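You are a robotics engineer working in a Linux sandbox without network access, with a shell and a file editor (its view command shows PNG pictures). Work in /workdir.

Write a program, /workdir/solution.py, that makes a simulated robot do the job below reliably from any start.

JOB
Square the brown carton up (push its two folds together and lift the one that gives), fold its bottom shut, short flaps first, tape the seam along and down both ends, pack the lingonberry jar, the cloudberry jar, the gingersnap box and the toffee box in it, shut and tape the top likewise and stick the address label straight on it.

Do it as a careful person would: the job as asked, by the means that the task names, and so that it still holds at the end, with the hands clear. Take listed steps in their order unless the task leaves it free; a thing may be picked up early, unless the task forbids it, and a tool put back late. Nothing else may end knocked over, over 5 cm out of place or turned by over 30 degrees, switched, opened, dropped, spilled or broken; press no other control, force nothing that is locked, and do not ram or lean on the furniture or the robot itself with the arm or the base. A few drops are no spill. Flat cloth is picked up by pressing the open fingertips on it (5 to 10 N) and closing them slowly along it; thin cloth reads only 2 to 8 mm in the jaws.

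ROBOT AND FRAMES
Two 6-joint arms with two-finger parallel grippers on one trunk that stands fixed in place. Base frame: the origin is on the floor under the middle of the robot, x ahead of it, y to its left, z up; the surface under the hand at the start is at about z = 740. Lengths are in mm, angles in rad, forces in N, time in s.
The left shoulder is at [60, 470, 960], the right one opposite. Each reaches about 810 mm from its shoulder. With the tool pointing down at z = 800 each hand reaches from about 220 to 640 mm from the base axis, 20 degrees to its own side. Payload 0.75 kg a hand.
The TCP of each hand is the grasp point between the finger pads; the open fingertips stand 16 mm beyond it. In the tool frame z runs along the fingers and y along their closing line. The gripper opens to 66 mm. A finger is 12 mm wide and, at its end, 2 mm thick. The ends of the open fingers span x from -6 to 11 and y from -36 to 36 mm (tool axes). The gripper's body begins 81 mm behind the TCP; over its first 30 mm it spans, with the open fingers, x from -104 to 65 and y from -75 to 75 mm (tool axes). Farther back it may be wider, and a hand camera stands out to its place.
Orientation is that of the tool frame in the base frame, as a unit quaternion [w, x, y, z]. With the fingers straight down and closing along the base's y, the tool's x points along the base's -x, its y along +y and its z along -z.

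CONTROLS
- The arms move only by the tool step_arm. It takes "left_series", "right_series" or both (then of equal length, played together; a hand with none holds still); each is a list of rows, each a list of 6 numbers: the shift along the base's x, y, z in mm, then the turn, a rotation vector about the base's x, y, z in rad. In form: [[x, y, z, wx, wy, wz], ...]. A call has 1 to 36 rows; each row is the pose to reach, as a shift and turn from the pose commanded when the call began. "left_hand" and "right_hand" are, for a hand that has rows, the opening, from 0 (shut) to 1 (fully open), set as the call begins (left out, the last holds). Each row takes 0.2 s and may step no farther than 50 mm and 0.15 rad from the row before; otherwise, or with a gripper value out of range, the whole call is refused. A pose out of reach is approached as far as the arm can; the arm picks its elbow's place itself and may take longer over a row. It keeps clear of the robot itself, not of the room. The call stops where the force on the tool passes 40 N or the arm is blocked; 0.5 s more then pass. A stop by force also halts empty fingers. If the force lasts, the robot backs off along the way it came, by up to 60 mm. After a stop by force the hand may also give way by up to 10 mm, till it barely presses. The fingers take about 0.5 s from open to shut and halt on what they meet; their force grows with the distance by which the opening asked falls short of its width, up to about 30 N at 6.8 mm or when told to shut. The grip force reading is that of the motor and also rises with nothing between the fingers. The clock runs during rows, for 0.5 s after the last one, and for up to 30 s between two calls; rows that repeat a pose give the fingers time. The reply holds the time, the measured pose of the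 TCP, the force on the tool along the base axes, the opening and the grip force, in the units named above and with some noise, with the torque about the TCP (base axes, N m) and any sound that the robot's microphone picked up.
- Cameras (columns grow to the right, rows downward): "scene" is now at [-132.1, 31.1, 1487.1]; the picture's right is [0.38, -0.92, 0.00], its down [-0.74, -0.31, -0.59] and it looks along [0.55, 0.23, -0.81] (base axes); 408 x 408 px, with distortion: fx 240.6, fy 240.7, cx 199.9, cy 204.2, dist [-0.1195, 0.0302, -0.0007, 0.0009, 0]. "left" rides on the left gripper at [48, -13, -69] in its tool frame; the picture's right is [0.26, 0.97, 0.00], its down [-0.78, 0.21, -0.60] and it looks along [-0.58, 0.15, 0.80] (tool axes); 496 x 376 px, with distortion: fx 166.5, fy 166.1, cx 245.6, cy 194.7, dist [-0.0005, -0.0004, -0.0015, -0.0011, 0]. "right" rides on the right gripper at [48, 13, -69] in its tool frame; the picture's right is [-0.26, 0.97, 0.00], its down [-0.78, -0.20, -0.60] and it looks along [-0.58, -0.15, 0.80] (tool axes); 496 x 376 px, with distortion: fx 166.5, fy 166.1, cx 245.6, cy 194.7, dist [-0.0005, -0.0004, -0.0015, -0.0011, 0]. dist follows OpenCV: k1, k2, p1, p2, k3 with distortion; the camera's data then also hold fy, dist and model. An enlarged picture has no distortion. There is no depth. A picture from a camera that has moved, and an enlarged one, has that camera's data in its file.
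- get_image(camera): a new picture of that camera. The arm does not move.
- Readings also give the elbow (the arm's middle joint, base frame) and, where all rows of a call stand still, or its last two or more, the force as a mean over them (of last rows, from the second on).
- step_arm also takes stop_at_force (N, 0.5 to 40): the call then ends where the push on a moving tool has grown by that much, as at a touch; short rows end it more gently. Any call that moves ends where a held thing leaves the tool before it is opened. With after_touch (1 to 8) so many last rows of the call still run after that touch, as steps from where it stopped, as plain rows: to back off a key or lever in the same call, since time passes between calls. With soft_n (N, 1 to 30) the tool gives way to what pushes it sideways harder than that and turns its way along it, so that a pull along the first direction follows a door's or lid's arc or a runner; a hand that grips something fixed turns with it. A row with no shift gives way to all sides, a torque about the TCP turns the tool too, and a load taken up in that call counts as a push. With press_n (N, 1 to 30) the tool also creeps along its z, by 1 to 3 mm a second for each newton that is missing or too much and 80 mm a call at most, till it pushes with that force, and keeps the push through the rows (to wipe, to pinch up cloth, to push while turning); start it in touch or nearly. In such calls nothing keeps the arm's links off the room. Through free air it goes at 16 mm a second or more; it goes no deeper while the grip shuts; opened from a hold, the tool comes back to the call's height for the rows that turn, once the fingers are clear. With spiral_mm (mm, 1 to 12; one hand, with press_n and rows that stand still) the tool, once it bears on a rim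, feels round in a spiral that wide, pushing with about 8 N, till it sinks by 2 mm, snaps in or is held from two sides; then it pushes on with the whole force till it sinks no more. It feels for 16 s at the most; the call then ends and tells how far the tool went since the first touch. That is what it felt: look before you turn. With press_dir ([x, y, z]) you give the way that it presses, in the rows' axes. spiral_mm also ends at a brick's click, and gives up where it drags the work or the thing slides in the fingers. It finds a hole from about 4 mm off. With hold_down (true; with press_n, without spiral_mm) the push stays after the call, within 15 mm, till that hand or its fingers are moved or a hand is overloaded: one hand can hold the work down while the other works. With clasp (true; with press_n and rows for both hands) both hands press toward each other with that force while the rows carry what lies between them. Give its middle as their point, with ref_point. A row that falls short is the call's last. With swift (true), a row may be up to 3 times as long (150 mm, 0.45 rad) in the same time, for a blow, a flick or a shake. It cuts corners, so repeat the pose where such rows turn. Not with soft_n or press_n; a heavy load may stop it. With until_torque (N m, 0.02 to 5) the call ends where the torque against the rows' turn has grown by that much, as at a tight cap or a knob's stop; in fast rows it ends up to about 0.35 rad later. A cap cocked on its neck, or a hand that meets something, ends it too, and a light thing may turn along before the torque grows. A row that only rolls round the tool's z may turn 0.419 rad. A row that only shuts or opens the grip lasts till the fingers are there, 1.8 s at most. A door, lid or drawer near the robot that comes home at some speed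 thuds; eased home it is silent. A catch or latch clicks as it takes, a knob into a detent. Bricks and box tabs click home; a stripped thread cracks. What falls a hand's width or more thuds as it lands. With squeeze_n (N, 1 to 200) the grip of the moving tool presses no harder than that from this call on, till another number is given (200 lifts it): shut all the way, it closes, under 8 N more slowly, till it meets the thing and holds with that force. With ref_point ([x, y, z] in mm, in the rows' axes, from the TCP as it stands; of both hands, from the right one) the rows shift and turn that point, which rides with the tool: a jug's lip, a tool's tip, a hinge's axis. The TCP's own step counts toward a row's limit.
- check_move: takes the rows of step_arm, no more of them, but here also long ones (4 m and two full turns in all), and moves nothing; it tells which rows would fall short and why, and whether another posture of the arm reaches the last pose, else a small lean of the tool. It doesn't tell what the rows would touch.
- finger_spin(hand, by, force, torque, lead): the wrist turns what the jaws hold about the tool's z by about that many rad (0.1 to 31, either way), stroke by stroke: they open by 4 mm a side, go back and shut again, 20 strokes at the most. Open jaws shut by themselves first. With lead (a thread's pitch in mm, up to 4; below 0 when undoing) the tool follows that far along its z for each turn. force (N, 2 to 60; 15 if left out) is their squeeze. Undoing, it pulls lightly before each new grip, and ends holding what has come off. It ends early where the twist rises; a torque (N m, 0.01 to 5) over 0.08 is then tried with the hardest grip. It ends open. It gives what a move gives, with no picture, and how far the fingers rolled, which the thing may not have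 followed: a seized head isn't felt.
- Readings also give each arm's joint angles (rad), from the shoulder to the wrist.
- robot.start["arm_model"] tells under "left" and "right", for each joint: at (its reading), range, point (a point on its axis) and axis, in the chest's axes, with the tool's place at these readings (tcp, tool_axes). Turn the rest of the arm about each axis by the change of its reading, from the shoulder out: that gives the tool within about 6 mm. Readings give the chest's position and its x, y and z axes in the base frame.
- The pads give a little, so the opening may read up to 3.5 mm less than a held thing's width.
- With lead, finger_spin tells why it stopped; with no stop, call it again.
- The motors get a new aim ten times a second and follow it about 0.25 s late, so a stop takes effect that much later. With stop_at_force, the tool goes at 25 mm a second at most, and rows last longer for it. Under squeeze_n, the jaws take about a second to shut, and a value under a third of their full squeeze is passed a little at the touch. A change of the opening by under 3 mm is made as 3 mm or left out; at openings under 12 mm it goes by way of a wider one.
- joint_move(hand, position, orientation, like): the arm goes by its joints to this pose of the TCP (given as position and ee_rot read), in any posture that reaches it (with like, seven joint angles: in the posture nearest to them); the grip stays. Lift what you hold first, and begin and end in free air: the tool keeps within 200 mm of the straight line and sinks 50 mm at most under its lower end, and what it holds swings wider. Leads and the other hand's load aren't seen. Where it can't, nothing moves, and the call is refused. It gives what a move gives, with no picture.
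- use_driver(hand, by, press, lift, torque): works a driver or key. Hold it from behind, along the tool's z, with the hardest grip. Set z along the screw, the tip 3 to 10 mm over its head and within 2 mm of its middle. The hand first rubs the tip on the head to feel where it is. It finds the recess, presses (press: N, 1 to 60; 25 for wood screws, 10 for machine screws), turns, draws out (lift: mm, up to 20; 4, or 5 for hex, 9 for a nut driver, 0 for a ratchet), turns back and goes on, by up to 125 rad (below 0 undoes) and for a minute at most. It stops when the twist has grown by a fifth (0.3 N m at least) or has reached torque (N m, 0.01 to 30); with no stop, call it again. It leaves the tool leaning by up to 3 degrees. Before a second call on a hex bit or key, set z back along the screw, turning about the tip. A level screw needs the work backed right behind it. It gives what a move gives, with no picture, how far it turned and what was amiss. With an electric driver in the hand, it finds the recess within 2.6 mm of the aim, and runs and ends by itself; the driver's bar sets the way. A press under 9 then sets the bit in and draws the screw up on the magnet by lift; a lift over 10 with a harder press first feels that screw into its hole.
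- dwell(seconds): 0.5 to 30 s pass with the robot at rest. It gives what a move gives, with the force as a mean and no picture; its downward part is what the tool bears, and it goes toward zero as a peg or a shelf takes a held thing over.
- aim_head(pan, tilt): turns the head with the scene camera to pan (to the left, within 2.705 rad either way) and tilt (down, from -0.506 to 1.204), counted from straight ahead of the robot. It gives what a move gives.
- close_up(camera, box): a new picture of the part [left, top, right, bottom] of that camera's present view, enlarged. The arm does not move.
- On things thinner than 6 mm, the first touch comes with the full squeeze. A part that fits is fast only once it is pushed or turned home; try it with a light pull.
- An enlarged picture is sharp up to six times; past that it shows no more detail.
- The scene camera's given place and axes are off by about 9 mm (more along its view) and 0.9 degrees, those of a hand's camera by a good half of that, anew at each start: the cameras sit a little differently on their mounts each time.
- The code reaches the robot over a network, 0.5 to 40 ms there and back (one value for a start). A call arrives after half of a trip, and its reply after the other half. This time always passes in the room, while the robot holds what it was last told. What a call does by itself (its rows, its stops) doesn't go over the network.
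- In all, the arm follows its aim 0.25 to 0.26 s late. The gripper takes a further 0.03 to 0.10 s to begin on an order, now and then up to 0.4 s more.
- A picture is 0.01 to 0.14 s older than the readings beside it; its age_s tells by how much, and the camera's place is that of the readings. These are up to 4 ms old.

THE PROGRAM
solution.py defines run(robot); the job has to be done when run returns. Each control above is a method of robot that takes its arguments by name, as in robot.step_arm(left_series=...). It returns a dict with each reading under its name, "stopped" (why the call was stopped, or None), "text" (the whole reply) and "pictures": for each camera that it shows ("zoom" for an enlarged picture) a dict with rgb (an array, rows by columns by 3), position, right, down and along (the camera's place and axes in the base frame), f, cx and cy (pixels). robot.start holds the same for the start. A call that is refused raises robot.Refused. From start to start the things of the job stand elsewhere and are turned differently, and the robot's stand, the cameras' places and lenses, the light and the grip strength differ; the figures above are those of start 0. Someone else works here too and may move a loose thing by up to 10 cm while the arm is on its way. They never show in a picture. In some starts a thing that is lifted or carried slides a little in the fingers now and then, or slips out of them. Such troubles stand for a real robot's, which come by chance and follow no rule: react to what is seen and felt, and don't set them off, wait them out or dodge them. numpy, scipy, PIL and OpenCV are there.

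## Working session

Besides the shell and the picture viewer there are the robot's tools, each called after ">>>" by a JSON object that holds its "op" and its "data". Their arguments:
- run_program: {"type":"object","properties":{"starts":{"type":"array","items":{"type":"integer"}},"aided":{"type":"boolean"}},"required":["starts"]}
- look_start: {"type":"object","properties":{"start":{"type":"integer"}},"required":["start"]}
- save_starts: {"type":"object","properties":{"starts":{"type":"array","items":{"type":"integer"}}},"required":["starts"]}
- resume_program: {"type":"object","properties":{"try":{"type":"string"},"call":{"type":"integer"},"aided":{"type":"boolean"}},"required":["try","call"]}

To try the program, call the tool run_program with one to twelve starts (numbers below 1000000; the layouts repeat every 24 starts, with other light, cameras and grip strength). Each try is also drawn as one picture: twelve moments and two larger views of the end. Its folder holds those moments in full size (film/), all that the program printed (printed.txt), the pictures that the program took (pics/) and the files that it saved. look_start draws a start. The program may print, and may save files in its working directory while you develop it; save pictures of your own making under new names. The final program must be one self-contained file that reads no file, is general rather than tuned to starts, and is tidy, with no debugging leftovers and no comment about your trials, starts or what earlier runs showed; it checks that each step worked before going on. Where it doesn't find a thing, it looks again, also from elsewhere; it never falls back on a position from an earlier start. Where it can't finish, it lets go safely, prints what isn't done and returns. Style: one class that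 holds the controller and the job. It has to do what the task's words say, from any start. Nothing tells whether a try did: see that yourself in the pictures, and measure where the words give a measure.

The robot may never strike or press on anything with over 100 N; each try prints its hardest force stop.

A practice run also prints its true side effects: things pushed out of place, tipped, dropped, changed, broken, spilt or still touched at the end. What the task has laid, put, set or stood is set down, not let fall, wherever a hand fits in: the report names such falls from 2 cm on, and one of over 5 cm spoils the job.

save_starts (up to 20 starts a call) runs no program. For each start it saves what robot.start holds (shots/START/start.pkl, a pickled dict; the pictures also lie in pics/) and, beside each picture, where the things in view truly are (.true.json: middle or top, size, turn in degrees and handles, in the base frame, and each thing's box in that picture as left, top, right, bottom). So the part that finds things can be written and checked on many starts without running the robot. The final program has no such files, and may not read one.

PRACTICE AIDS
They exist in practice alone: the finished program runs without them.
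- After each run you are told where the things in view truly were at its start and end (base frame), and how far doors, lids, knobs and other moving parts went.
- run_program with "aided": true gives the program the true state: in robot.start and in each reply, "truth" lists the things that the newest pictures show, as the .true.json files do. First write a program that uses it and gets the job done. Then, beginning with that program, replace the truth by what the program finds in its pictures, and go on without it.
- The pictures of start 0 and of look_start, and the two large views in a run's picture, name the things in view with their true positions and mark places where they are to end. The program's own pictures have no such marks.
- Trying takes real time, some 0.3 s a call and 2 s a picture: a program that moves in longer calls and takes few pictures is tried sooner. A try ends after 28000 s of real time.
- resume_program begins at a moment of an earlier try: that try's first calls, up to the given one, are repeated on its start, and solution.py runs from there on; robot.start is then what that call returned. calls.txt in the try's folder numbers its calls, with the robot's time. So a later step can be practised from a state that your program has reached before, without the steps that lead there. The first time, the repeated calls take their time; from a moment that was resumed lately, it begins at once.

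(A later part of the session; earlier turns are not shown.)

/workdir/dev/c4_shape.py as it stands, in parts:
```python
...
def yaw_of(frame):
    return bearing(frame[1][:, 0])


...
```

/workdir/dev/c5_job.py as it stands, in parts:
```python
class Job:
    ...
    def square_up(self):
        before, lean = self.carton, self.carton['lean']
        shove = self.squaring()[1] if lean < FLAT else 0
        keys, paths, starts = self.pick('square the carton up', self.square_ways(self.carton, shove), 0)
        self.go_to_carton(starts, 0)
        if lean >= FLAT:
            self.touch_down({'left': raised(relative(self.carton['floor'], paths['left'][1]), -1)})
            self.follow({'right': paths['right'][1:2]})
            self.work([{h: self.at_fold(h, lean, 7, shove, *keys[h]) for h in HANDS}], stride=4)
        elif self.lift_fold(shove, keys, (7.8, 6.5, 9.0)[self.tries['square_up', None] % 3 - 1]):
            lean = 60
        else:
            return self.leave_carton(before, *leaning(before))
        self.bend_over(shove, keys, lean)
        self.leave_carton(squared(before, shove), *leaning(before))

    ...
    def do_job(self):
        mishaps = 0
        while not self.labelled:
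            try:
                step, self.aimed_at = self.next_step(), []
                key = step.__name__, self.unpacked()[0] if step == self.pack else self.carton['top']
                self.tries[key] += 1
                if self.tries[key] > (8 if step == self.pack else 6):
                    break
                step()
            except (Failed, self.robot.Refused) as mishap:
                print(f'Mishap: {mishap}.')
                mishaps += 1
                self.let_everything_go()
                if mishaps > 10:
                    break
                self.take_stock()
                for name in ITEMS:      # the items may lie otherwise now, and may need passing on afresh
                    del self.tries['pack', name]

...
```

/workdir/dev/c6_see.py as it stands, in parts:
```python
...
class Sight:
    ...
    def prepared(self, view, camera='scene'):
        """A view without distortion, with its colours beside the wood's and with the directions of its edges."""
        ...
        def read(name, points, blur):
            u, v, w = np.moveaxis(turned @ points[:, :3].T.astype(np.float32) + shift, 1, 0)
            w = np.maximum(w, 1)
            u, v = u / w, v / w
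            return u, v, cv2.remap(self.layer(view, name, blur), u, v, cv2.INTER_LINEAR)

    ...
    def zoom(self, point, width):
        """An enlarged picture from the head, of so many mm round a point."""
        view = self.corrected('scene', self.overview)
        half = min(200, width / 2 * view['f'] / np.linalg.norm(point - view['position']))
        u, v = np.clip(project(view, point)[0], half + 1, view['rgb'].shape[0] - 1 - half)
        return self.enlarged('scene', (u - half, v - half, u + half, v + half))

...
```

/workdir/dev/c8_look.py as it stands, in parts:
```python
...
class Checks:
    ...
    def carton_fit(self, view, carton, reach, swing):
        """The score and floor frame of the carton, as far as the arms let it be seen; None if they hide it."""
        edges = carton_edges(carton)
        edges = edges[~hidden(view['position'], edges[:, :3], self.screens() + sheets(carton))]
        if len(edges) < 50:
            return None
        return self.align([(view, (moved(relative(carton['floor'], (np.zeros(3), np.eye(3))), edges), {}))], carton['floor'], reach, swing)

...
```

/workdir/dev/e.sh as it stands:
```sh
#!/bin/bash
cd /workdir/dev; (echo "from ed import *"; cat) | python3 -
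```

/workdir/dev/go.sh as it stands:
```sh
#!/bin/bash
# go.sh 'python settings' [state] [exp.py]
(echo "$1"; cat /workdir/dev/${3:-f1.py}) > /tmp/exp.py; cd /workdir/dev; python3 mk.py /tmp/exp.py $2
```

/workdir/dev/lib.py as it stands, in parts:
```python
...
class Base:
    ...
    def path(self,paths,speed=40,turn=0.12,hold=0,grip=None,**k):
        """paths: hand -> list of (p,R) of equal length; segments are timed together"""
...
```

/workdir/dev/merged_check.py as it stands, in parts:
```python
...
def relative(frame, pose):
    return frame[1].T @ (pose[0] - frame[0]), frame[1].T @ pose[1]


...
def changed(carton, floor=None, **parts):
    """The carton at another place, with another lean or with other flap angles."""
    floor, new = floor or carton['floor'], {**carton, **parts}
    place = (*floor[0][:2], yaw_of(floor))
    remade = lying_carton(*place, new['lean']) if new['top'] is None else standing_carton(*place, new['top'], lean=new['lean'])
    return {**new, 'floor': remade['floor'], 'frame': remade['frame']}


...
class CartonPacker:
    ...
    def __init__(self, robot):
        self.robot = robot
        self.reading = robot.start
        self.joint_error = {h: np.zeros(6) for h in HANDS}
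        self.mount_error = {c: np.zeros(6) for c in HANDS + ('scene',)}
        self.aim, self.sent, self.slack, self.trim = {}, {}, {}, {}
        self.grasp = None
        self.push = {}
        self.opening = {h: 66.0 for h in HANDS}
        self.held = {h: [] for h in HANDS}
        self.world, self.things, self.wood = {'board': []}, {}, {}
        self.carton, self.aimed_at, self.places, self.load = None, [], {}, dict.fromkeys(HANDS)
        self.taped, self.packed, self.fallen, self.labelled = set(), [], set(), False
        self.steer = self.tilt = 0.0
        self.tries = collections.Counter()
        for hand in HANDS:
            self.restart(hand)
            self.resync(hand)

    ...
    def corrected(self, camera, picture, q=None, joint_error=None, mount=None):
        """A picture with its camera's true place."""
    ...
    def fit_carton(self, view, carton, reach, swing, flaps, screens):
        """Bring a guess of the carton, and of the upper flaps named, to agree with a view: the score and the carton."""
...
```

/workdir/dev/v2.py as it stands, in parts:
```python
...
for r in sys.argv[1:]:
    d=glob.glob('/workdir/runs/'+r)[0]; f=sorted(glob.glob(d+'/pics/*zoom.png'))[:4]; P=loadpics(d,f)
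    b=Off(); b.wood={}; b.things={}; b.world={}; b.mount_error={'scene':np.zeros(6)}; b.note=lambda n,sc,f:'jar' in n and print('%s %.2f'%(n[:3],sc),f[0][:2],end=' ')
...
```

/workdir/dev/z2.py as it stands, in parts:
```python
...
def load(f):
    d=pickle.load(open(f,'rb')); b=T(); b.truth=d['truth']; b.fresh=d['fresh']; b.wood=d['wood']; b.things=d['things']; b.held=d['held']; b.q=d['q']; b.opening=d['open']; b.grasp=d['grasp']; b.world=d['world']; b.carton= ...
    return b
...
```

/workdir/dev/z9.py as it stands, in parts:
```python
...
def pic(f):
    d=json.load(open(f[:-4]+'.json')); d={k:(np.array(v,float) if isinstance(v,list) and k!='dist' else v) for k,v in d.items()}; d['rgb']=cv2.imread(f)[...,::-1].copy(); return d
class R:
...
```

View /workdir/pics/m.png

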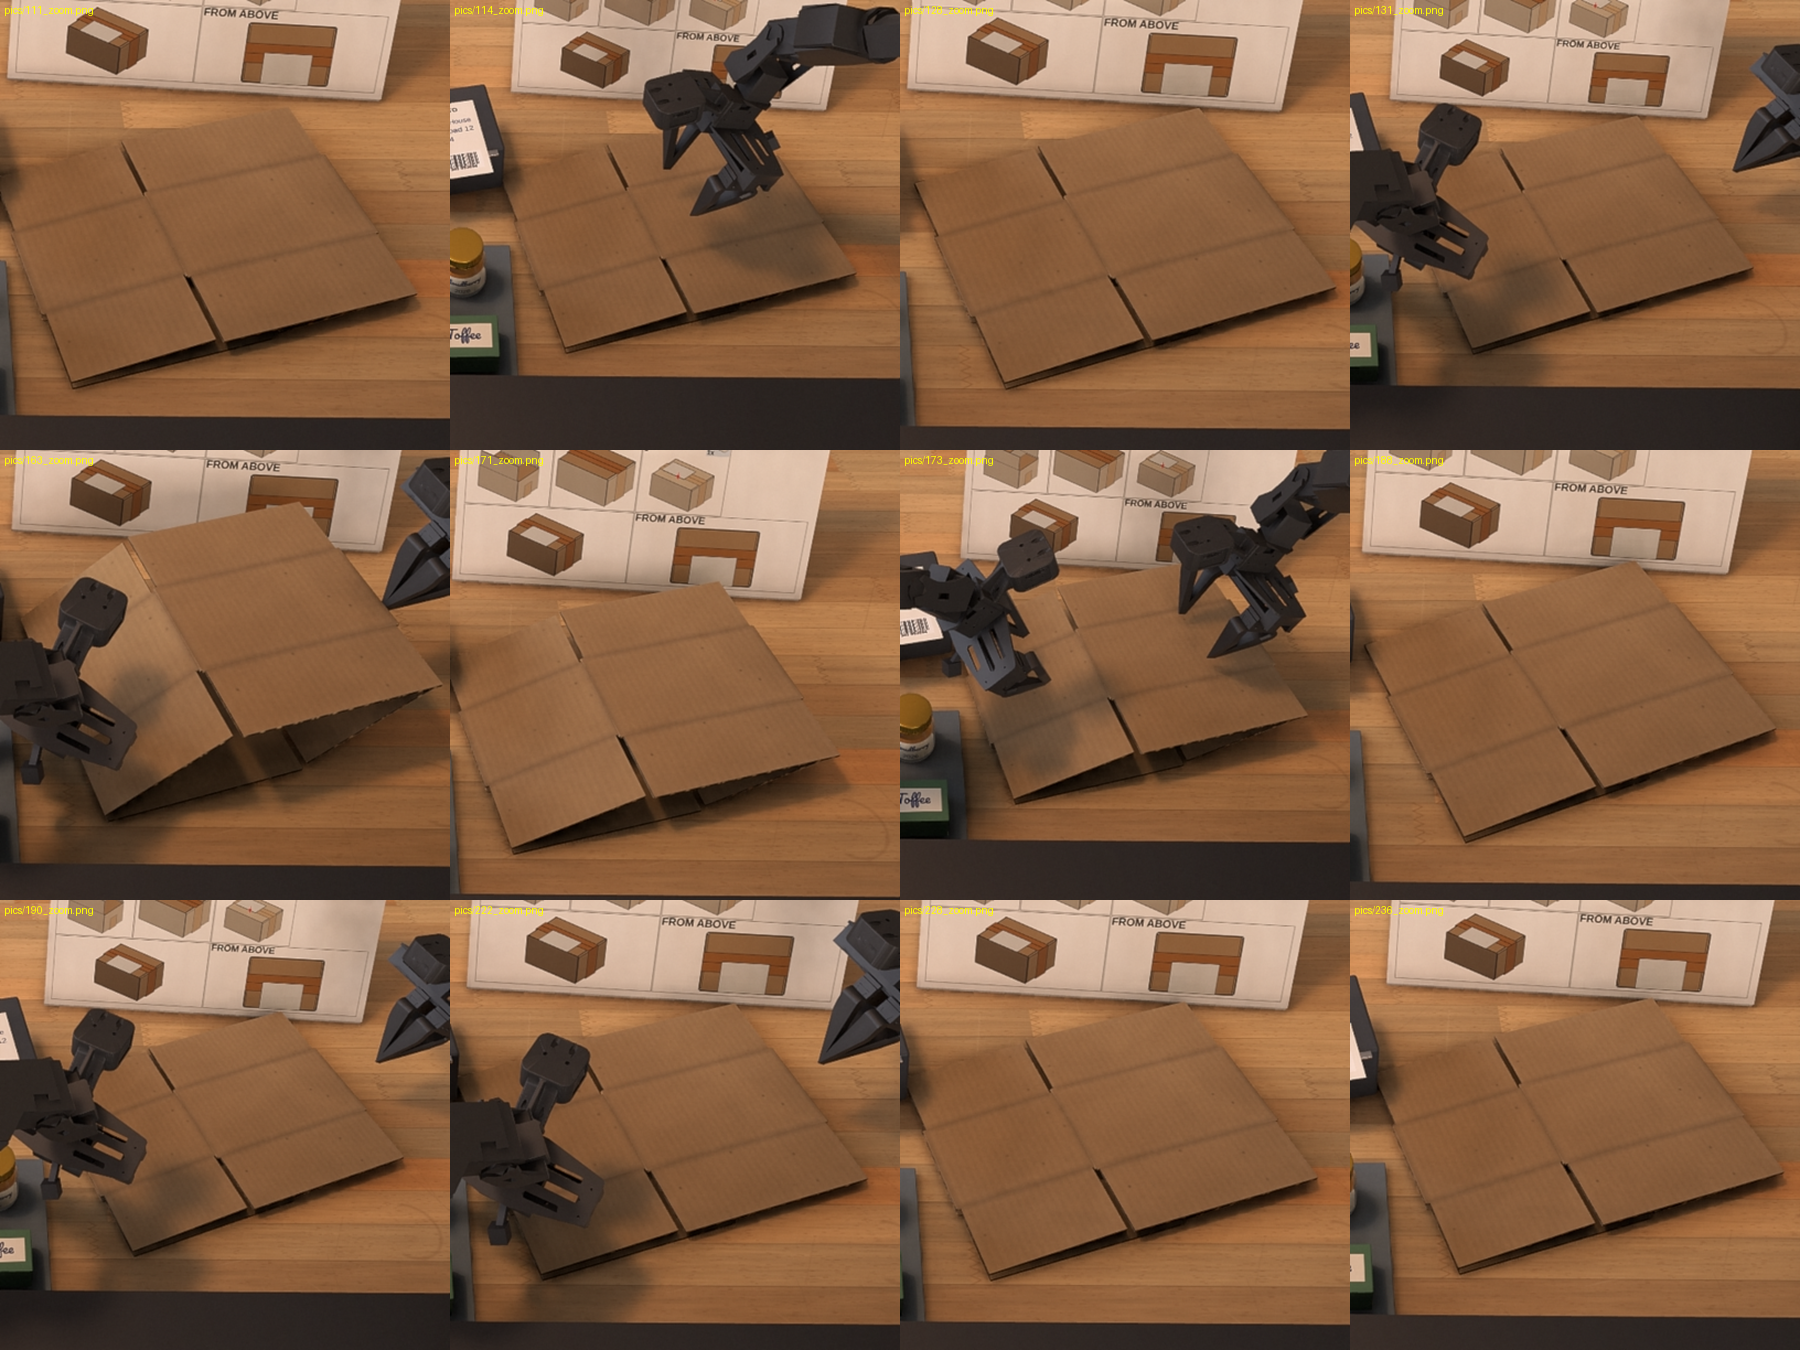

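```bash
cd /workdir/dev; ./e.sh <<'EOF'
sub('c5_job.py',"""        before, lean = self.carton, self.carton['lean']
        shove =""","""        before, lean = self.carton, self.carton['lean']
        del self.tries['drag', None]        # before another try the carton is dragged back just as exactly
        shove =""")
sub('c5_job.py',"(8 if step == self.pack else 6)","(8 if step in (self.pack, self.square_up) else 6)")
EOF
grep -n "def note_opened" -A10 dev.py; grep -n "def dump\|def keep\|def save" -A10 dev.py | head -40; sed -n 1,30p z9.py; sed -n 10,30p c8_look.py; ./go.sh 'MISHAPS=6; UNTIL="stand_up"'
```

```text
85:    def note_opened(s,view,scores):
86-        s.record('up',view); print(s.n,'  opened',np.round(scores,2).tolist(),s.off(s.carton))
87-    def note_thing(s,name,tag,view,score,frame):
88-        s.record('thing',view,name=name,how=tag); k={'label':'address label','gun':'blue tape gun'}.get(name,name); t=s.truth.get(k) if k in s.fresh else None
89-        if 'jar' in k and t: t=min([s.truth[j] for j in ITEMS[2:] if j in s.truth],key=lambda t:np.linalg.norm(frame[0]-t['centre']))
90-        print(s.n,'  ',tag,name[:6],'%.2f'%score,frame[0][:2].round(),*([(frame[0]-t['centre']).round(),'' if 'jar' in k else round(wrap(yaw_of(frame)-t['yaw'],180)),'tilt',t['tilt']] if t else []))
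91-    def note_set(s,hand,name):
92-        if s.mock(): return
93-        s.record('set',s.look_by(hand),name=name,hand=hand); t=s.truth.get(name)
94-        if 'jar' in name and t: t=min([s.truth[j] for j in ITEMS[2:] if j in s.truth],key=lambda t:np.linalg.norm(s.things[name][0]-t['centre']))
95-        if t: print(s.n,'   set',name[:6],hand,relative(s.carton['floor'],(vec(*t['centre']),np.eye(3)))[0].round(),round(t['yaw']-yaw_of(s.carton['floor'])),'tilt',t['tilt'])
35:    def dump(self,name):
36-        pickle.dump({k:v for k,v in self.__dict__.items() if k not in('robot','reading','heard','ties','log','last','choose') and not callable(v)},open(name+'.pkl','wb'))
37-LEAF={0:(175,116,318,117),1:(241,96,385,83),2:(185,92,325,71),3:(218,71,362,50),4:(215,94,357,80),5:(216,85,357,86),6:(218,64,358,80),7:(234,104,378,84),8:(233,55,372,90),9:(215,87,357,89),10:(210,107,348,81),11:(184,105,322,122),12:(172,100,307,128),13:(255,103,395,77),14:(176,52,318,75),15:(217,113,355,96),16:(253,88,394,98),17:(215,107,355,103),18:(162,81,302,63),19:(166,85,306,104),20:(230,78,370,80),21:(250,52,395,53),22:(235,82,376,101),23:(172,65,312,78)}
38-class Truth:
39-    """perception stand-ins"""
40-    def note(s,name,score,frame):
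41-        k={'label':'address label','gun':'blue tape gun','board':'preserve board'}.get(name,name); t=s.truth.get(k)
42-        if 'jar' in k and t: t=min([s.truth[j] for j in ITEMS[2:]],key=lambda t:np.linalg.norm(frame[0]-t['centre']))
43-        if s.joint_error['left'].any() and score<0.55 and name!='board': print('  ',name[:8],'%.2f'%score,*([(frame[0]-t['centre'])[:2],'' if 'jar' in k else round(wrap(yaw_of(frame)-t['yaw'],180),1)] if t else [frame[0][:2]]),end='\n' if name==ITEMS[3] else ';')
44-    def set_gauge(s):
45-        P=[(s.things[n][0][:2],vec(*s.truth[k]['centre'][:2])) for n,k in (('carton','carton'),('label','address label'),('gun','blue tape gun'),('toffee box',)*2,('gingersnap box',)*2) if n in s.things and k in s.truth]
"""offline calibration replay: z9.py RUNGLOB"""
import sys,glob,json,pickle,runpy,os,io,contextlib,time
import numpy as np, cv2
g=runpy.run_path('/workdir/solution.py'); globals().update({k:v for k,v in g.items() if not k.startswith('__')})
def pic(f):
    d=json.load(open(f[:-4]+'.json')); d={k:(np.array(v,float) if isinstance(v,list) and k!='dist' else v) for k,v in d.items()}; d['rgb']=cv2.imread(f)[...,::-1].copy(); return d
class R:
    Refused=KeyError
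    start=pickle.load(open('/workdir/shots/0/start.pkl','rb'))
def replay(D):
    T=pickle.load(open(D+'/trace.pkl','rb')); T=[[t for t in T if t['n']<=int(l.split()[0])][-1] for l in open(D+'/calls.txt') if 'get_image' in l]
    F=sorted(f for f in glob.glob(D+'/pics/*.png') if not os.path.basename(f).startswith('000'))
    b=B(R()); b.truth={}; b.note=lambda *a:None; b.overview=pic(F[0]); pictures=[pic(f) for f in F[1:5]]
    b.survey(pictures); H=[]; T=T[1:]
    for f in F[5:]:
        if 'zoom' in f:
            if H: break
            continue
        h=f.split('_')[-1][:-4]; H.append((h,pic(f),T.pop(0)[h]['read']))
    return b,pictures,H
if __name__=='__main__':
  for D in sorted(sum([glob.glob('/workdir/runs/'+a) for a in sys.argv[1:]],[])):
    b,pictures,H=replay(D); s=b
    grid,usable=s.ground(s.overview['position']); rgb=s.mosaic(pictures[1:],grid); ground=grid,usable,s.grain(rgb)[0]; ties=[]; out={h:'' for h in HANDS}
    m=(s.grain(rgb)[1]>0); sat=(rgb[150:430,400:900,0]>=253).mean()
    for k,(hand,p,q) in enumerate(H):
        guess=s.corrected(hand,p,q); below=np.r_[guess['position'][:2],TABLE]
        guess['position']+=on_level(s.overview,project(s.corrected('scene',s.overview),below),TABLE)[0]-below
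        found=s.register(ground,guess,20 if any(t[0]==hand for t in ties) else 40)
        out[hand]+=' %2d'%(len(found[0]) if found is not None else 0)


def open_flaps(carton, flaps):
    """Of these upper flaps, the ones whose angles can be seen."""
    if carton['top'] is None or min(carton['upper']) > 75:
        return ()
    return [k for k in flaps if k in LONG or carton['upper'][0] <= 30]


class Checks:
    PINCH = GUN_PINCH[0], rx(90)        # the gun can slide and swivel in this plane between the jaws
    GUN_EDGES = np.concatenate([circle(40, 8.5, 24.5, 55, 60), circle(40, 8.5, 26, 37.5, 60), polyline((-153, -26, 15), (-153, -10, 15), step=2),
                                *[polyline((-45, y, 13), (-149, y, 13), step=9) for y in (-29, -7)]])

    # ------------------------------------------------------ looking and checking

    def look(self, point, width):
        return self.prepared(self.corrected('scene', self.zoom(point, width)))

    def look_by(self, hand):
        return self.prepared(self.corrected(hand, self.picture(hand)), hand if hand in self.wood else 'scene')
```

>>> {"op": "run_program", "data": {"starts": [304,280,256,275], "aided": true}}

```text
start 304: the program ran to its end; ended at 215 s after 121 calls; force stops 0; side effects: none; picture: runs/142_start304/film.png
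truly, at the start (base frame, mm): brown carton middle [347.0, -225.0, 742.0], turned -119.0 degrees; lingonberry jar middle [326.0, 111.0, 781.0], turned -89.0 degrees; brown carton inside top [308.0, -203.0, 813.0], turned -119.0 degrees; cloudberry jar middle [329.0, 1.0, 781.0], turned -89.0 degrees; gingersnap box middle [240.0, 109.0, 768.0], turned -89.0 degrees; toffee box middle [242.0, -1.0, 765.0], turned -89.0 degrees; address label middle [474.0, 16.0, 815.0], turned -78.0 degrees; preserve board middle [286.0, 55.0, 744.0], turned -89.0 degrees; label feeder middle [499.0, 21.0, 777.0], turned -78.0 degrees; brown carton back top flap middle [355.0, -389.0, 751.0], turned to 0.0 degrees (shut 90.0, open 0.0); brown carton front top flap middle [423.0, -266.0, 742.0], turned to 0.0 degrees (shut 90.0, open 0.0); brown carton back wall middle [279.0, -347.0, 751.0], turned to 178.0 degrees (shut 90.0, open 0.0); brown carton left top flap middle [434.0, -238.0, 748.0], turned to 0.0 degrees (shut 90.0, open 0.0); brown carton left bottom flap middle [289.0, -158.0, 748.0], turned to 0.0 degrees (shut 90.0, open 0.0); brown carton left wall middle [362.0, -198.0, 748.0], turned to 2.0 degrees (shut 90.0, open 0.0); brown carton front bottom flap middle [271.0, -183.0, 742.0], turned to 0.0 degrees (shut 90.0, open 0.0)
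truly, at the end (base frame, mm): brown carton middle [444.0, -242.0, 742.0], turned -62.0 degrees; lingonberry jar middle [326.0, 111.0, 781.0], turned -89.0 degrees; brown carton inside top [405.0, -263.0, 813.0], turned -62.0 degrees; cloudberry jar middle [329.0, 1.0, 781.0], turned -89.0 degrees; gingersnap box middle [240.0, 109.0, 768.0], turned -89.0 degrees; toffee box middle [242.0, -1.0, 765.0], turned -89.0 degrees; address label middle [474.0, 16.0, 815.0], turned -78.0 degrees; brown carton back bottom flap middle [372.0, -290.0, 885.0], turned to 0.4 degrees (shut 90.0, open 0.0); brown carton right bottom flap middle [422.0, -373.0, 813.0], turned to 1.5 degrees (shut 90.0, open 0.0); blue tape gun middle [370.0, -685.0, 769.0], turned 8.0 degrees; brown carton back wall middle [448.0, -249.0, 885.0], turned to 93.3 degrees (shut 90.0, open 0.0); brown carton right wall middle [494.0, -335.0, 813.0], turned to 86.7 degrees (shut 90.0, open 0.0); brown carton front bottom flap middle [368.0, -283.0, 742.0], turned to 0.0 degrees (shut 90.0, open 0.0); brown carton left bottom flap middle [325.0, -196.0, 814.0], turned to 1.4 degrees (shut 90.0, open 0.0); brown carton back top flap middle [524.0, -208.0, 885.0], turned to 0.0 degrees (shut 90.0, open 0.0); brown carton right top flap middle [567.0, -296.0, 813.0], turned to 0.0 degrees (shut 90.0, open 0.0)
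truly, parts that move: brown carton back top flap turns from 90 (shut) to 0 (open) degrees: 0 at the start, 0 to 0 on the way, 0 at the end; brown carton front top flap turns from 90 (shut) to 0 (open) degrees: 0 at the start, 0 to 0.7 on the way, 0.7 at the end; brown carton back wall turns from 90 (shut) to 0 (open) degrees: 178 at the start, 45 to 178 on the way, 93.3 at the end; brown carton left top flap turns from 90 (shut) to 0 (open) degrees: 0 at the start, 0 to 0 on the way, 0 at the end; brown carton left bottom flap turns from 90 (shut) to 0 (open) degrees: 0 at the start, 0 to 1.5 on the way, 1.4 at the end; brown carton left wall turns from 90 (shut) to 0 (open) degrees: 2 at the start, 2 to 135.1 on the way, 89.8 at the end; brown carton front bottom flap turns from 90 (shut) to 0 (open) degrees: 0 at the start, 0 to 0.1 on the way, 0 at the end; brown carton back bottom flap turns from 90 (shut) to 0 (open) degrees: 0 at the start, 0 to 0.4 on the way, 0.4 at the end
EXC KeyError('until') [('run', 3062), ('run', 3080), ('run', 2292), ('do_job', 2266), ('next_step', 3033)]

start 280: the program ran to its end; ended at 214 s after 120 calls; force stops 0; side effects: none; picture: runs/142_start280/film.png
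truly, at the start (base frame, mm): brown carton middle [347.0, -225.0, 742.0], turned -119.0 degrees; lingonberry jar middle [326.0, 111.0, 781.0], turned -89.0 degrees; brown carton inside top [308.0, -203.0, 813.0], turned -119.0 degrees; cloudberry jar middle [329.0, 1.0, 781.0], turned -89.0 degrees; gingersnap box middle [240.0, 109.0, 768.0], turned -89.0 degrees; toffee box middle [242.0, -1.0, 765.0], turned -89.0 degrees; address label middle [474.0, 16.0, 815.0], turned -78.0 degrees; preserve board middle [286.0, 55.0, 744.0], turned -89.0 degrees; label feeder middle [499.0, 21.0, 777.0], turned -78.0 degrees; brown carton left wall middle [362.0, -198.0, 748.0], turned to 2.0 degrees (shut 90.0, open 0.0); brown carton back wall middle [279.0, -347.0, 751.0], turned to 178.0 degrees (shut 90.0, open 0.0); brown carton left bottom flap middle [289.0, -158.0, 748.0], turned to 0.0 degrees (shut 90.0, open 0.0); brown carton left top flap middle [434.0, -238.0, 748.0], turned to 0.0 degrees (shut 90.0, open 0.0); brown carton front bottom flap middle [271.0, -183.0, 742.0], turned to 0.0 degrees (shut 90.0, open 0.0); brown carton front top flap middle [423.0, -266.0, 742.0], turned to 0.0 degrees (shut 90.0, open 0.0); brown carton back bottom flap middle [204.0, -305.0, 751.0], turned to 0.0 degrees (shut 90.0, open 0.0)
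truly, at the end (base frame, mm): brown carton middle [432.0, -285.0, 742.0], turned -67.0 degrees; lingonberry jar middle [326.0, 111.0, 781.0], turned -89.0 degrees; brown carton inside top [391.0, -303.0, 813.0], turned -67.0 degrees; cloudberry jar middle [329.0, 1.0, 781.0], turned -89.0 degrees; gingersnap box middle [240.0, 109.0, 768.0], turned -89.0 degrees; toffee box middle [242.0, -1.0, 765.0], turned -89.0 degrees; address label middle [474.0, 16.0, 815.0], turned -78.0 degrees; brown carton back bottom flap middle [356.0, -328.0, 885.0], turned to 0.0 degrees (shut 90.0, open 0.0); brown carton right bottom flap middle [398.0, -415.0, 813.0], turned to -0.0 degrees (shut 90.0, open 0.0); brown carton back wall middle [435.0, -294.0, 885.0], turned to 93.9 degrees (shut 90.0, open 0.0); brown carton right wall middle [474.0, -383.0, 813.0], turned to 86.1 degrees (shut 90.0, open 0.0); blue tape gun middle [370.0, -685.0, 769.0], turned 8.0 degrees; brown carton back top flap middle [515.0, -260.0, 885.0], turned to 0.0 degrees (shut 90.0, open 0.0); brown carton left bottom flap middle [318.0, -228.0, 814.0], turned to 0.0 degrees (shut 90.0, open 0.0); brown carton front bottom flap middle [352.0, -319.0, 742.0], turned to 0.5 degrees (shut 90.0, open 0.0); brown carton right top flap middle [550.0, -350.0, 813.0], turned to 0.0 degrees (shut 90.0, open 0.0)
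truly, parts that move: brown carton left wall turns from 90 (shut) to 0 (open) degrees: 2 at the start, 2 to 135.1 on the way, 86.1 at the end; brown carton back wall turns from 90 (shut) to 0 (open) degrees: 178 at the start, 45 to 178 on the way, 93.9 at the end; brown carton left bottom flap turns from 90 (shut) to 0 (open) degrees: 0 at the start, 0 to 0 on the way, 0 at the end; brown carton left top flap turns from 90 (shut) to 0 (open) degrees: 0 at the start, 0 to 0 on the way, 0 at the end; brown carton front bottom flap turns from 90 (shut) to 0 (open) degrees: 0 at the start, 0 to 0.5 on the way, 0.5 at the end; brown carton front top flap turns from 90 (shut) to 0 (open) degrees: 0 at the start, 0 to 0.1 on the way, 0.1 at the end; brown carton back bottom flap turns from 90 (shut) to 0 (open) degrees: 0 at the start, 0 to 0 on the way, 0 at the end; brown carton back top flap turns from 90 (shut) to 0 (open) degrees: 0 at the start, 0 to 0 on the way, 0 at the end
EXC KeyError('until') [('run', 3062), ('run', 3080), ('run', 2292), ('do_job', 2266), ('next_step', 3033)]

start 256: the program ran to its end; ended at 174 s after 94 calls; force stops 0; side effects: none; picture: runs/142_start256/film.png
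truly, at the start (base frame, mm): brown carton middle [347.0, -225.0, 742.0], turned -119.0 degrees; lingonberry jar middle [326.0, 111.0, 781.0], turned -89.0 degrees; brown carton inside top [308.0, -203.0, 813.0], turned -119.0 degrees; cloudberry jar middle [329.0, 1.0, 781.0], turned -89.0 degrees; gingersnap box middle [240.0, 109.0, 768.0], turned -89.0 degrees; toffee box middle [242.0, -1.0, 765.0], turned -89.0 degrees; address label middle [474.0, 16.0, 815.0], turned -78.0 degrees; preserve board middle [286.0, 55.0, 744.0], turned -89.0 degrees; label feeder middle [499.0, 21.0, 777.0], turned -78.0 degrees; brown carton left bottom flap middle [289.0, -158.0, 748.0], turned to 0.0 degrees (shut 90.0, open 0.0); brown carton back top flap middle [355.0, -389.0, 751.0], turned to 0.0 degrees (shut 90.0, open 0.0); brown carton left wall middle [362.0, -198.0, 748.0], turned to 2.0 degrees (shut 90.0, open 0.0); brown carton back wall middle [279.0, -347.0, 751.0], turned to 178.0 degrees (shut 90.0, open 0.0); brown carton front bottom flap middle [271.0, -183.0, 742.0], turned to 0.0 degrees (shut 90.0, open 0.0); brown carton front top flap middle [423.0, -266.0, 742.0], turned to 0.0 degrees (shut 90.0, open 0.0); brown carton left top flap middle [434.0, -238.0, 748.0], turned to 0.0 degrees (shut 90.0, open 0.0)
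truly, at the end (base frame, mm): brown carton middle [426.0, -243.0, 742.0], turned -69.0 degrees; lingonberry jar middle [326.0, 111.0, 781.0], turned -89.0 degrees; brown carton inside top [384.0, -259.0, 813.0], turned -69.0 degrees; cloudberry jar middle [329.0, 1.0, 781.0], turned -89.0 degrees; gingersnap box middle [240.0, 109.0, 768.0], turned -89.0 degrees; toffee box middle [242.0, -1.0, 765.0], turned -89.0 degrees; address label middle [474.0, 16.0, 815.0], turned -78.0 degrees; brown carton back bottom flap middle [348.0, -281.0, 886.0], turned to -0.5 degrees (shut 90.0, open 0.0); brown carton right bottom flap middle [386.0, -371.0, 813.0], turned to -0.0 degrees (shut 90.0, open 0.0); brown carton back wall middle [428.0, -250.0, 885.0], turned to 93.2 degrees (shut 90.0, open 0.0); blue tape gun middle [370.0, -685.0, 769.0], turned 8.0 degrees; brown carton right wall middle [463.0, -342.0, 813.0], turned to 86.8 degrees (shut 90.0, open 0.0); brown carton back top flap middle [509.0, -220.0, 885.0], turned to 0.0 degrees (shut 90.0, open 0.0); brown carton right top flap middle [540.0, -313.0, 813.0], turned to 0.1 degrees (shut 90.0, open 0.0); brown carton front bottom flap middle [345.0, -274.0, 742.0], turned to 0.1 degrees (shut 90.0, open 0.0); brown carton left bottom flap middle [314.0, -181.0, 814.0], turned to 1.5 degrees (shut 90.0, open 0.0)
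truly, parts that move: brown carton left bottom flap turns from 90 (shut) to 0 (open) degrees: 0 at the start, 0 to 5 on the way, 1.5 at the end; brown carton back top flap turns from 90 (shut) to 0 (open) degrees: 0 at the start, 0 to 0 on the way, 0 at the end; brown carton left wall turns from 90 (shut) to 0 (open) degrees: 2 at the start, 2 to 135.1 on the way, 87.5 at the end; brown carton back wall turns from 90 (shut) to 0 (open) degrees: 178 at the start, 45 to 178 on the way, 93.2 at the end; brown carton front bottom flap turns from 90 (shut) to 0 (open) degrees: 0 at the start, 0 to 0.1 on the way, 0.1 at the end; brown carton front top flap turns from 90 (shut) to 0 (open) degrees: 0 at the start, 0 to 0.8 on the way, 0.8 at the end; brown carton left top flap turns from 90 (shut) to 0 (open) degrees: 0 at the start, 0 to 0 on the way, 0 at the end; brown carton back bottom flap turns from 90 (shut) to 0 (open) degrees: 0 at the start, -0.5 to 0 on the way, -0.5 at the end
EXC KeyError('until') [('run', 3062), ('run', 3080), ('run', 2292), ('do_job', 2266), ('next_step', 3033)]

start 275: the program ran to its end; ended at 223 s after 123 calls; force stops 0; side effects: none; picture: runs/142_start275/film.png
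truly, at the start (base frame, mm): brown carton middle [335.0, -137.0, 742.0], turned -113.0 degrees; lingonberry jar middle [312.0, 190.0, 781.0], turned -89.0 degrees; brown carton inside top [294.0, -120.0, 813.0], turned -113.0 degrees; cloudberry jar middle [314.0, 80.0, 781.0], turned -89.0 degrees; gingersnap box middle [225.0, 189.0, 768.0], turned -89.0 degrees; toffee box middle [227.0, 79.0, 765.0], turned -89.0 degrees; address label middle [427.0, 140.0, 815.0], turned -93.0 degrees; label feeder middle [452.0, 138.0, 777.0], turned -93.0 degrees; preserve board middle [271.0, 134.0, 744.0], turned -89.0 degrees; brown carton left bottom flap middle [271.0, -77.0, 748.0], turned to 0.0 degrees (shut 90.0, open 0.0); brown carton front bottom flap middle [255.0, -103.0, 742.0], turned to 0.0 degrees (shut 90.0, open 0.0); brown carton left wall middle [346.0, -109.0, 748.0], turned to 2.0 degrees (shut 90.0, open 0.0); brown carton left top flap middle [422.0, -141.0, 748.0], turned to 0.0 degrees (shut 90.0, open 0.0); brown carton back bottom flap middle [201.0, -232.0, 751.0], turned to 0.0 degrees (shut 90.0, open 0.0); brown carton front top flap middle [414.0, -171.0, 742.0], turned to 0.0 degrees (shut 90.0, open 0.0); brown carton back wall middle [280.0, -266.0, 751.0], turned to 178.0 degrees (shut 90.0, open 0.0)
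truly, at the end (base frame, mm): brown carton middle [379.0, -174.0, 742.0], turned -112.0 degrees; lingonberry jar middle [312.0, 190.0, 781.0], turned -89.0 degrees; brown carton inside top [338.0, -157.0, 813.0], turned -112.0 degrees; cloudberry jar middle [314.0, 80.0, 781.0], turned -89.0 degrees; gingersnap box middle [225.0, 189.0, 768.0], turned -89.0 degrees; toffee box middle [227.0, 79.0, 765.0], turned -89.0 degrees; address label middle [427.0, 140.0, 815.0], turned -93.0 degrees; blue tape gun middle [376.0, -537.0, 769.0], turned 11.0 degrees; brown carton right top flap middle [416.0, -303.0, 813.0], turned to -0.0 degrees (shut 90.0, open 0.0); brown carton right wall middle [339.0, -272.0, 813.0], turned to 86.6 degrees (shut 90.0, open 0.0); brown carton right bottom flap middle [263.0, -241.0, 813.0], turned to -0.0 degrees (shut 90.0, open 0.0); brown carton back top flap middle [456.0, -214.0, 885.0], turned to 0.0 degrees (shut 90.0, open 0.0); brown carton back wall middle [376.0, -181.0, 885.0], turned to 93.4 degrees (shut 90.0, open 0.0); brown carton back bottom flap middle [296.0, -149.0, 885.0], turned to 0.0 degrees (shut 90.0, open 0.0); yellow t-shirt middle [557.0, -669.0, 781.0], its own corners (two of the hem, then the upper outer ends) [[561.0, -733.0, 745.0], [561.0, -680.0, 745.0], [660.0, -649.0, 745.0], [481.0, -726.0, 745.0]], the middle of its top edge [568.0, -604.0, 746.0], 18% lying open
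truly, parts that move: brown carton left bottom flap turns from 90 (shut) to 0 (open) degrees: 0 at the start, 0 to 0 on the way, 0 at the end; brown carton front bottom flap turns from 90 (shut) to 0 (open) degrees: 0 at the start, 0 to 0.2 on the way, 0.2 at the end; brown carton left wall turns from 90 (shut) to 0 (open) degrees: 2 at the start, 2 to 135.1 on the way, 86.6 at the end; brown carton left top flap turns from 90 (shut) to 0 (open) degrees: 0 at the start, 0 to 0 on the way, 0 at the end; brown carton back bottom flap turns from 90 (shut) to 0 (open) degrees: 0 at the start, 0 to 0 on the way, 0 at the end; brown carton front top flap turns from 90 (shut) to 0 (open) degrees: 0 at the start, 0 to 0 on the way, 0 at the end; brown carton back wall turns from 90 (shut) to 0 (open) degrees: 178 at the start, 45 to 178 on the way, 93.4 at the end; brown carton back top flap turns from 90 (shut) to 0 (open) degrees: 0 at the start, 0 to 0 on the way, 0 at the end
EXC KeyError('until') [('run', 3062), ('run', 3080), ('run', 2292), ('do_job', 2266), ('next_step', 3033)]
```

```bash
cd /workdir/dev; grep -h "opened\|square_up\|carton 450" ../runs/142_start304/log.txt ../runs/142_start280/log.txt | cut -c1-140; grep -n "def record" -A8 dev.py; ls ../runs/142_start304/*.pkl; python3 - <<'EOF'
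import pickle,glob
f=sorted(glob.glob('/workdir/runs/142_start304/d*_up.pkl'))[-1]; d=pickle.load(open(f,'rb')); print({k:type(v).__name__ for k,v in d.items()}, d['view'].keys())
EOF
grep -n "def screens" -A6 c*.py; grep -n "def align" -A32 c6_see.py c7_fit.py; nproc
```

```text
56 117s carton 450 0.60 [ 392. -197.] -68 lean 1 [-8. -6.  3.  1.] | err [1. 0.] -0 tilt 0 lean 2 [0. 0. 0. 0.]
== 56 square_up 117s cpu 78
77   opened [0.23, 0.16, 0.16]  err [ 2. -1.] 1 tilt 0 lean 2 [0. 0. 0. 0.]
82 154s carton 450 0.62 [ 394. -195.] -69 lean 1 [-10.  -9.   3.   2.] | err [1. 1.] -0 tilt 0 lean 2 [0. 0. 0. 0.]
== 82 square_up 154s cpu 79
112   opened [0.39, 0.62, 0.48]  err [-3. -3.] -0 tilt 0 lean 37 [0. 0. 0. 0.]
121 215s carton 450 0.64 [ 440. -237.] -61 lean 87 [1. 0. 1. 2.] | err [-3. -1.] 0 tilt 0 lean 90 [0. 0. 0. 0.]
56 117s carton 450 0.64 [ 394. -197.] -68 lean 1 [-8. -5.  3.  2.] | err [ 1. -0.] 0 tilt 0 lean 2 [0. 0. 0. 0.]
== 56 square_up 117s cpu 84
77   opened [0.24, 0.17, 0.15]  err [-4. -0.] 0 tilt 0 lean 2 [0. 0. 0. 0.]
82 154s carton 450 0.64 [ 398. -201.] -69 lean 1 [-11.  -9.   3.   2.] | err [1. 2.] -0 tilt 0 lean 2 [0. 0. 0. 0.]
== 82 square_up 154s cpu 85
111   opened [0.39, 0.59, 0.5]  err [-3.  1.] -0 tilt 0 lean 37 [0. 0. 0. 0.]
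120 214s carton 450 0.66 [ 429. -281.] -66 lean 87 [-1. -3.  2.  0.] | err [-1. -1.] 0 tilt 0 lean 86 [0. 0. 0. 0.]
68:    def record(s,tag,view,**more):
69-        if s.mock(): return
70-        view={k:v for k,v in view.items() if k not in('colours','edges','layers')}
71-        cv2.imwrite('s%03d_%s.png'%(s.n,tag),view['rgb'][...,::-1])
72-        pickle.dump(dict(tag=tag,view=view,**more,things=dict(s.things),held=dict(s.held),wood=s.wood,truth={k:dict(v) for k,v in s.truth.items()},fresh=set(s.fresh),prior=s.carton,q={h:s.joints(h) for h in HANDS},open={h:s.width(h) for h in HANDS},grasp=s.grasp,world=dict(s.world)),open('d%03d_%s.pkl'%(s.n,tag),'wb'))
73-    def off(s,c):
74-        if 'carton' not in s.fresh: return ''
75-        t=s.true_carton(); r=relative(t['floor'],c['floor'])
76-        return ' err %s %.0f tilt %d lean %.0f %s'%(r[0][:2].round(),yaw_of(r),s.truth['carton']['tilt'],t['lean'],t['upper'].round())
../runs/142_start304/at042.pkl
../runs/142_start304/at056.pkl
../runs/142_start304/at082.pkl
../runs/142_start304/at121.pkl
../runs/142_start304/d044_confirm.pkl
../runs/142_start304/d056_carton.pkl
../runs/142_start304/d058_confirm.pkl
../runs/142_start304/d077_up.pkl
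../runs/142_start304/d082_carton.pkl
../runs/142_start304/d084_confirm.pkl
../runs/142_start304/d112_up.pkl
../runs/142_start304/d121_carton.pkl
../runs/142_start304/trace.pkl
{'tag': 'str', 'view': 'dict', 'things': 'dict', 'held': 'dict', 'wood': 'dict', 'truth': 'dict', 'fresh': 'set', 'prior': 'dict', 'q': 'dict', 'open': 'dict', 'grasp': 'NoneType', 'world': 'dict'} dict_keys(['position', 'right', 'down', 'along', 'f', 'cx', 'cy', 'age_s', 'rgb', 'lightest'])
c7_fit.py:42:    def screens(self, *without):
c7_fit.py-43-        """What may hide something from the head: the robot and the things on the table."""
c7_fit.py-44-        arms = [(m, r, half + 6) for h in HANDS for m, r, half in self.arm_boxes(h, self.joints(h))]
c7_fit.py-45-        return (arms + [block((-300, -900, 0), (186, 900, 790))]
c7_fit.py-46-                + [b for name in (*ITEMS, 'gun', 'label') if name not in without for b in self.world.get(name, ())])
c7_fit.py-47-
c7_fit.py-48-    def polish(self, sights, edges_at, spread, stiffness=0.5):
c6_see.py:152:    def align(self, sights, frame, reach, swing):
c6_see.py-153-        """Shift a frame in its plane by up to `reach` and turn it by up to `swing` degrees, till the marks of each
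c6_see.py-154-        (view, marks) fit best: the score and the frame."""
c6_see.py-155-        radius = max(np.linalg.norm(marks[0][:, :2], axis=1).max() for _, marks in sights)
c6_see.py-156-        step = min(np.clip(radius / 9, 6, 16), max(np.max(reach) / 8, 3))
c6_see.py-157-        steps = vec(step, step, math.degrees(step / radius) * (swing > 0))
c6_see.py-158-        limits = np.r_[np.broadcast_to(reach, 2), swing]
c6_see.py-159-        moves = np.stack(np.meshgrid(*[np.linspace(-m, m, 1 + 2 * math.ceil(m / max(s, 1e-6))) for m, s in zip(limits, steps)]), -1).reshape(-1, 3)
c6_see.py-160-        around = np.array(list(itertools.product((-1, 0, 1), repeat=3)))
c6_see.py-161-        for keep in (150, 60, 25, 10, 4, 2, 1):
c6_see.py-162-            scores = np.concatenate([np.mean([self.likeness(view, marks, frame[0] + part[:, :2] @ frame[1][:, :2].T, frame[1] @ rz(part[:, 2]), steps[0])
c6_see.py-163-                                              for view, marks in sights], axis=0) for part in np.array_split(moves, 1 + len(moves) // 4000)])
c6_see.py-164-            best = np.argsort(-scores)[:keep]
c6_see.py-165-            score, move = scores[best[0]], moves[best[0]]
c6_see.py-166-            steps = steps / 2
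c6_see.py-167-            moves = np.unique((moves[best, None] + around * steps).reshape(-1, 3).round(3), axis=0)
c6_see.py-168-        return float(score), within(frame, (vec(*move[:2], 0), rz(move[2])))
c6_see.py-169-
c6_see.py-170-    def map_grid(self):
c6_see.py-171-        v, u = np.mgrid[:self.MAP_SIZE[0], :self.MAP_SIZE[1]]
c6_see.py-172-        return self.MAP_ORIGIN - self.MAP_STEP * np.dstack([v, u, 0 * u])
c6_see.py-173-
c6_see.py-174-    @staticmethod
c6_see.py-175-    def mosaic(views, grid):
c6_see.py-176-        rgb = np.zeros(grid.shape, np.uint8)
c6_see.py-177-        for view in views:
c6_see.py-178-            part = resample(view, grid)
c6_see.py-179-            seen = cv2.erode(part.max(axis=2), np.ones((5, 5), np.uint8)) > 0
c6_see.py-180-            rgb[seen] = part[seen]
c6_see.py-181-        return rgb
c6_see.py-182-
c6_see.py-183-    def chart(self, views):
c6_see.py-184-        """Pictures that were taken from one place, put together as the view of a camera that looks straight down."""
2
```

```bash
cd /workdir/dev; cat > z40.py <<'EOF'
import sys,glob,pickle,re
exec(open('z9.py').read().split("def replay")[0])
LE=(2,10,18,25,30,35,40,45)
def make(d):
    b=B(R()); b.wood=d['wood']; b.world=d['world']; b.things=d['things']; b.held=d['held']; b.carton=d['prior']
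    b.joints=lambda h:d['q'][h]; b.width=lambda h:d['open'][h]; return b
def scores(b,view):
    view=b.prepared(view); return [(b.carton_fit(view,changed(b.carton,lean=l),(50,15),10) or (0,))[0] for l in LE]
if sys.argv[1]=='x':
    d=pickle.load(open('/workdir/runs/142_start304/d112_up.pkl','rb')); b=make(d)
    print(np.round(scores(b,d['view']),2))
    b.__dict__.update({k:v for k,v in pickle.load(open('/workdir/runs/142_start304/at082.pkl','rb')).items() if k in('head_error','camera_error','errors','joint_error','mount_error') or 'error' in k})
    P='/workdir/runs/141_start304/pics/'
    print([f[-12:] for f in sorted(glob.glob(P+'*zoom.png'))][10:22])
    v=b.prepared(b.corrected('scene',pic(P+'128_zoom.png'))); s,c=b.fit_carton(v,b.carton,40,12,(),[]); print(s,c['floor'][0],c['lean']); b.carton=c
    print(np.round(scores(b,b.corrected('scene',pic(P+'163_zoom.png'))),2))
    v=b.prepared(b.corrected('scene',pic(P+'163_zoom.png')))
    for l in (28,30,32,33,34,35,36,37,38,40):
        s,f=b.carton_fit(v,changed(b.carton,lean=l),(50,25),10); print(l,round(s,2),relative(b.carton['floor'],f)[0].round(),round(yaw_of(relative(b.carton['floor'],f))))
else:
    part=int(sys.argv[1]); F=sorted(glob.glob('/workdir/runs/1[2-4][0-9]_*/d*_up.pkl'))[part::2]
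    for f in F:
        try:
            d=pickle.load(open(f,'rb')); n=int(f[-10:-7])
            m=re.search(r'^%d   opened .*? tilt (\d+) lean (\d+)'%n,open(os.path.dirname(f)+'/log.txt').read(),re.M)
            s=scores(make(d),d['view']); print('%3s %2s'%(m[2],m[1]),' '.join('%.2f'%x for x in s),f[14:],flush=True)
        except Exception as e: pass
EOF
ls ../runs/1[2-4][0-9]_*/d*_up.pkl | wc -l; time python3 z40.py x; (timeout 100 python3 z40.py 0 > /tmp/o0 & timeout 100 python3 z40.py 1 > /tmp/o1; wait); sort -n /tmp/o0 /tmp/o1 | cut -c1-66 | awk '$1<33 || NR%3==0'
```

```text
86
[0.3 0.2 0.3 0.3 0.4 0.6 0.5 0.3]
['069_zoom.png', '106_zoom.png', '111_zoom.png', '114_zoom.png', '128_zoom.png', '131_zoom.png', '163_zoom.png', '171_zoom.png', '173_zoom.png', '188_zoom.png', '190_zoom.png', '222_zoom.png']
0.613346950138613 [ 398.2 -191.6  740. ] 2.7409471322079484
[0.2 0.2 0.2 0.3 0.3 0.5 0.6 0.3]
28 0.27 [ 4. 13.  0.] -1
30 0.28 [ 4. 10.  0.] 0
32 0.32 [4. 8. 0.] -1
33 0.35 [4. 6. 0.] 0
34 0.39 [4. 6. 0.] 0
35 0.45 [-1.  5.  0.] -1
36 0.51 [-1.  5.  0.] -1
37 0.56 [-0.  4.  0.] -1
38 0.6 [-0.  3.  0.] -1
40 0.58 [1. 2. 0.] -1
  2  0 0.66 0.45 0.28 0.23 0.19 0.18 0.18 0.18 123_start194/d076_u
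  2  0 0.68 0.39 0.34 0.30 0.24 0.17 0.17 0.15 142_start304/d077_u
  2  0 0.69 0.38 0.29 0.20 0.21 0.20 0.19 0.19 126_start203/d125_u
  2  0 0.69 0.41 0.37 0.33 0.24 0.20 0.19 0.17 123_start184/d080_u
  2  0 0.70 0.41 0.36 0.31 0.24 0.17 0.16 0.15 142_start280/d077_u
  2 12 0.35 0.32 0.34 0.27 0.25 0.21 0.21 0.17 126_start203/d159_u
  2 13 0.28 0.28 0.37 0.25 0.28 0.25 0.21 0.19 126_start221/d073_u
  2 13 0.29 0.30 0.38 0.26 0.27 0.26 0.23 0.21 134_start269/d076_u
  2 13 0.30 0.31 0.36 0.28 0.26 0.29 0.21 0.21 124_start197/d076_u
  2 14 0.40 0.28 0.30 0.25 0.25 0.23 0.22 0.19 126_start213/d123_u
  2 14 0.42 0.29 0.29 0.26 0.23 0.23 0.20 0.18 126_start213/d088_u
  4  0 0.40 0.37 0.33 0.25 0.23 0.21 0.19 0.18 136_start275/d212_u
  4  1 0.45 0.38 0.35 0.25 0.22 0.20 0.19 0.20 140_start275/d213_u
  5  0 0.41 0.37 0.37 0.30 0.23 0.17 0.18 0.20 134_start275/d153_u
 11  9 0.25 0.38 0.40 0.31 0.26 0.24 0.23 0.21 126_start203/d248_u
 12  8 0.25 0.35 0.39 0.33 0.28 0.23 0.22 0.24 126_start203/d197_u
 12  8 0.25 0.37 0.40 0.35 0.28 0.23 0.22 0.19 126_start203/d098_u
 13  8 0.24 0.33 0.38 0.36 0.29 0.25 0.24 0.22 126_start203/d281_u
 21  5 0.22 0.28 0.41 0.41 0.35 0.26 0.22 0.22 134_start275/d110_u
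 34  0 0.27 0.21 0.22 0.29 0.39 0.56 0.31 0.25 140_start275/d250_u
 34  0 0.30 0.31 0.22 0.28 0.34 0.62 0.39 0.32 123_start200/d086_u
 35  0 0.24 0.25 0.21 0.26 0.31 0.61 0.39 0.27 132_start242/d087_u
 35  0 0.28 0.30 0.27 0.30 0.41 0.66 0.38 0.34 126_start225/d086_u
 35  1 0.27 0.25 0.24 0.31 0.35 0.62 0.48 0.32 129_start227/d110_u
 35  1 0.27 0.28 0.27 0.28 0.38 0.66 0.39 0.34 132_start258/d085_u
 36  0 0.19 0.21 0.24 0.30 0.37 0.60 0.44 0.33 126_start216/d101_u
 36  0 0.23 0.25 0.28 0.29 0.44 0.67 0.42 0.32 123_start184/d114_u
 36  0 0.24 0.25 0.32 0.33 0.41 0.61 0.51 0.36 129_start205/d087_u
 36  0 0.27 0.27 0.25 0.31 0.36 0.66 0.43 0.29 123_start193/d086_u
 36  1 0.26 0.23 0.26 0.32 0.42 0.71 0.42 0.32 129_start204/d089_u
 36  1 0.27 0.25 0.26 0.33 0.40 0.61 0.46 0.31 129_start206/d087_u
 36  1 0.28 0.23 0.23 0.26 0.34 0.46 0.41 0.30 136_start275/d151_u
 36  1 0.30 0.23 0.22 0.30 0.39 0.61 0.42 0.34 123_start196/d085_u
 37  0 0.24 0.23 0.26 0.27 0.33 0.57 0.48 0.31 132_start256/d087_u
 37  0 0.26 0.23 0.27 0.30 0.40 0.60 0.51 0.34 142_start280/d111_u
 37  0 0.27 0.21 0.21 0.25 0.28 0.48 0.47 0.26 137_start275/d265_u
 37  0 0.28 0.27 0.23 0.26 0.29 0.54 0.48 0.38 123_start188/d085_u
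 37  1 0.23 0.24 0.25 0.31 0.35 0.58 0.44 0.31 123_start182/d089_u
 37  1 0.32 0.23 0.22 0.31 0.35 0.60 0.42 0.33 123_start191/d087_u
 38  0 0.26 0.22 0.22 0.23 0.28 0.46 0.49 0.26 138_start275/d264_u
 38  1 0.25 0.27 0.28 0.35 0.38 0.56 0.59 0.41 132_start250/d071_u
real	0m1.961s
user	0m2.199s
sys	0m0.257s
```

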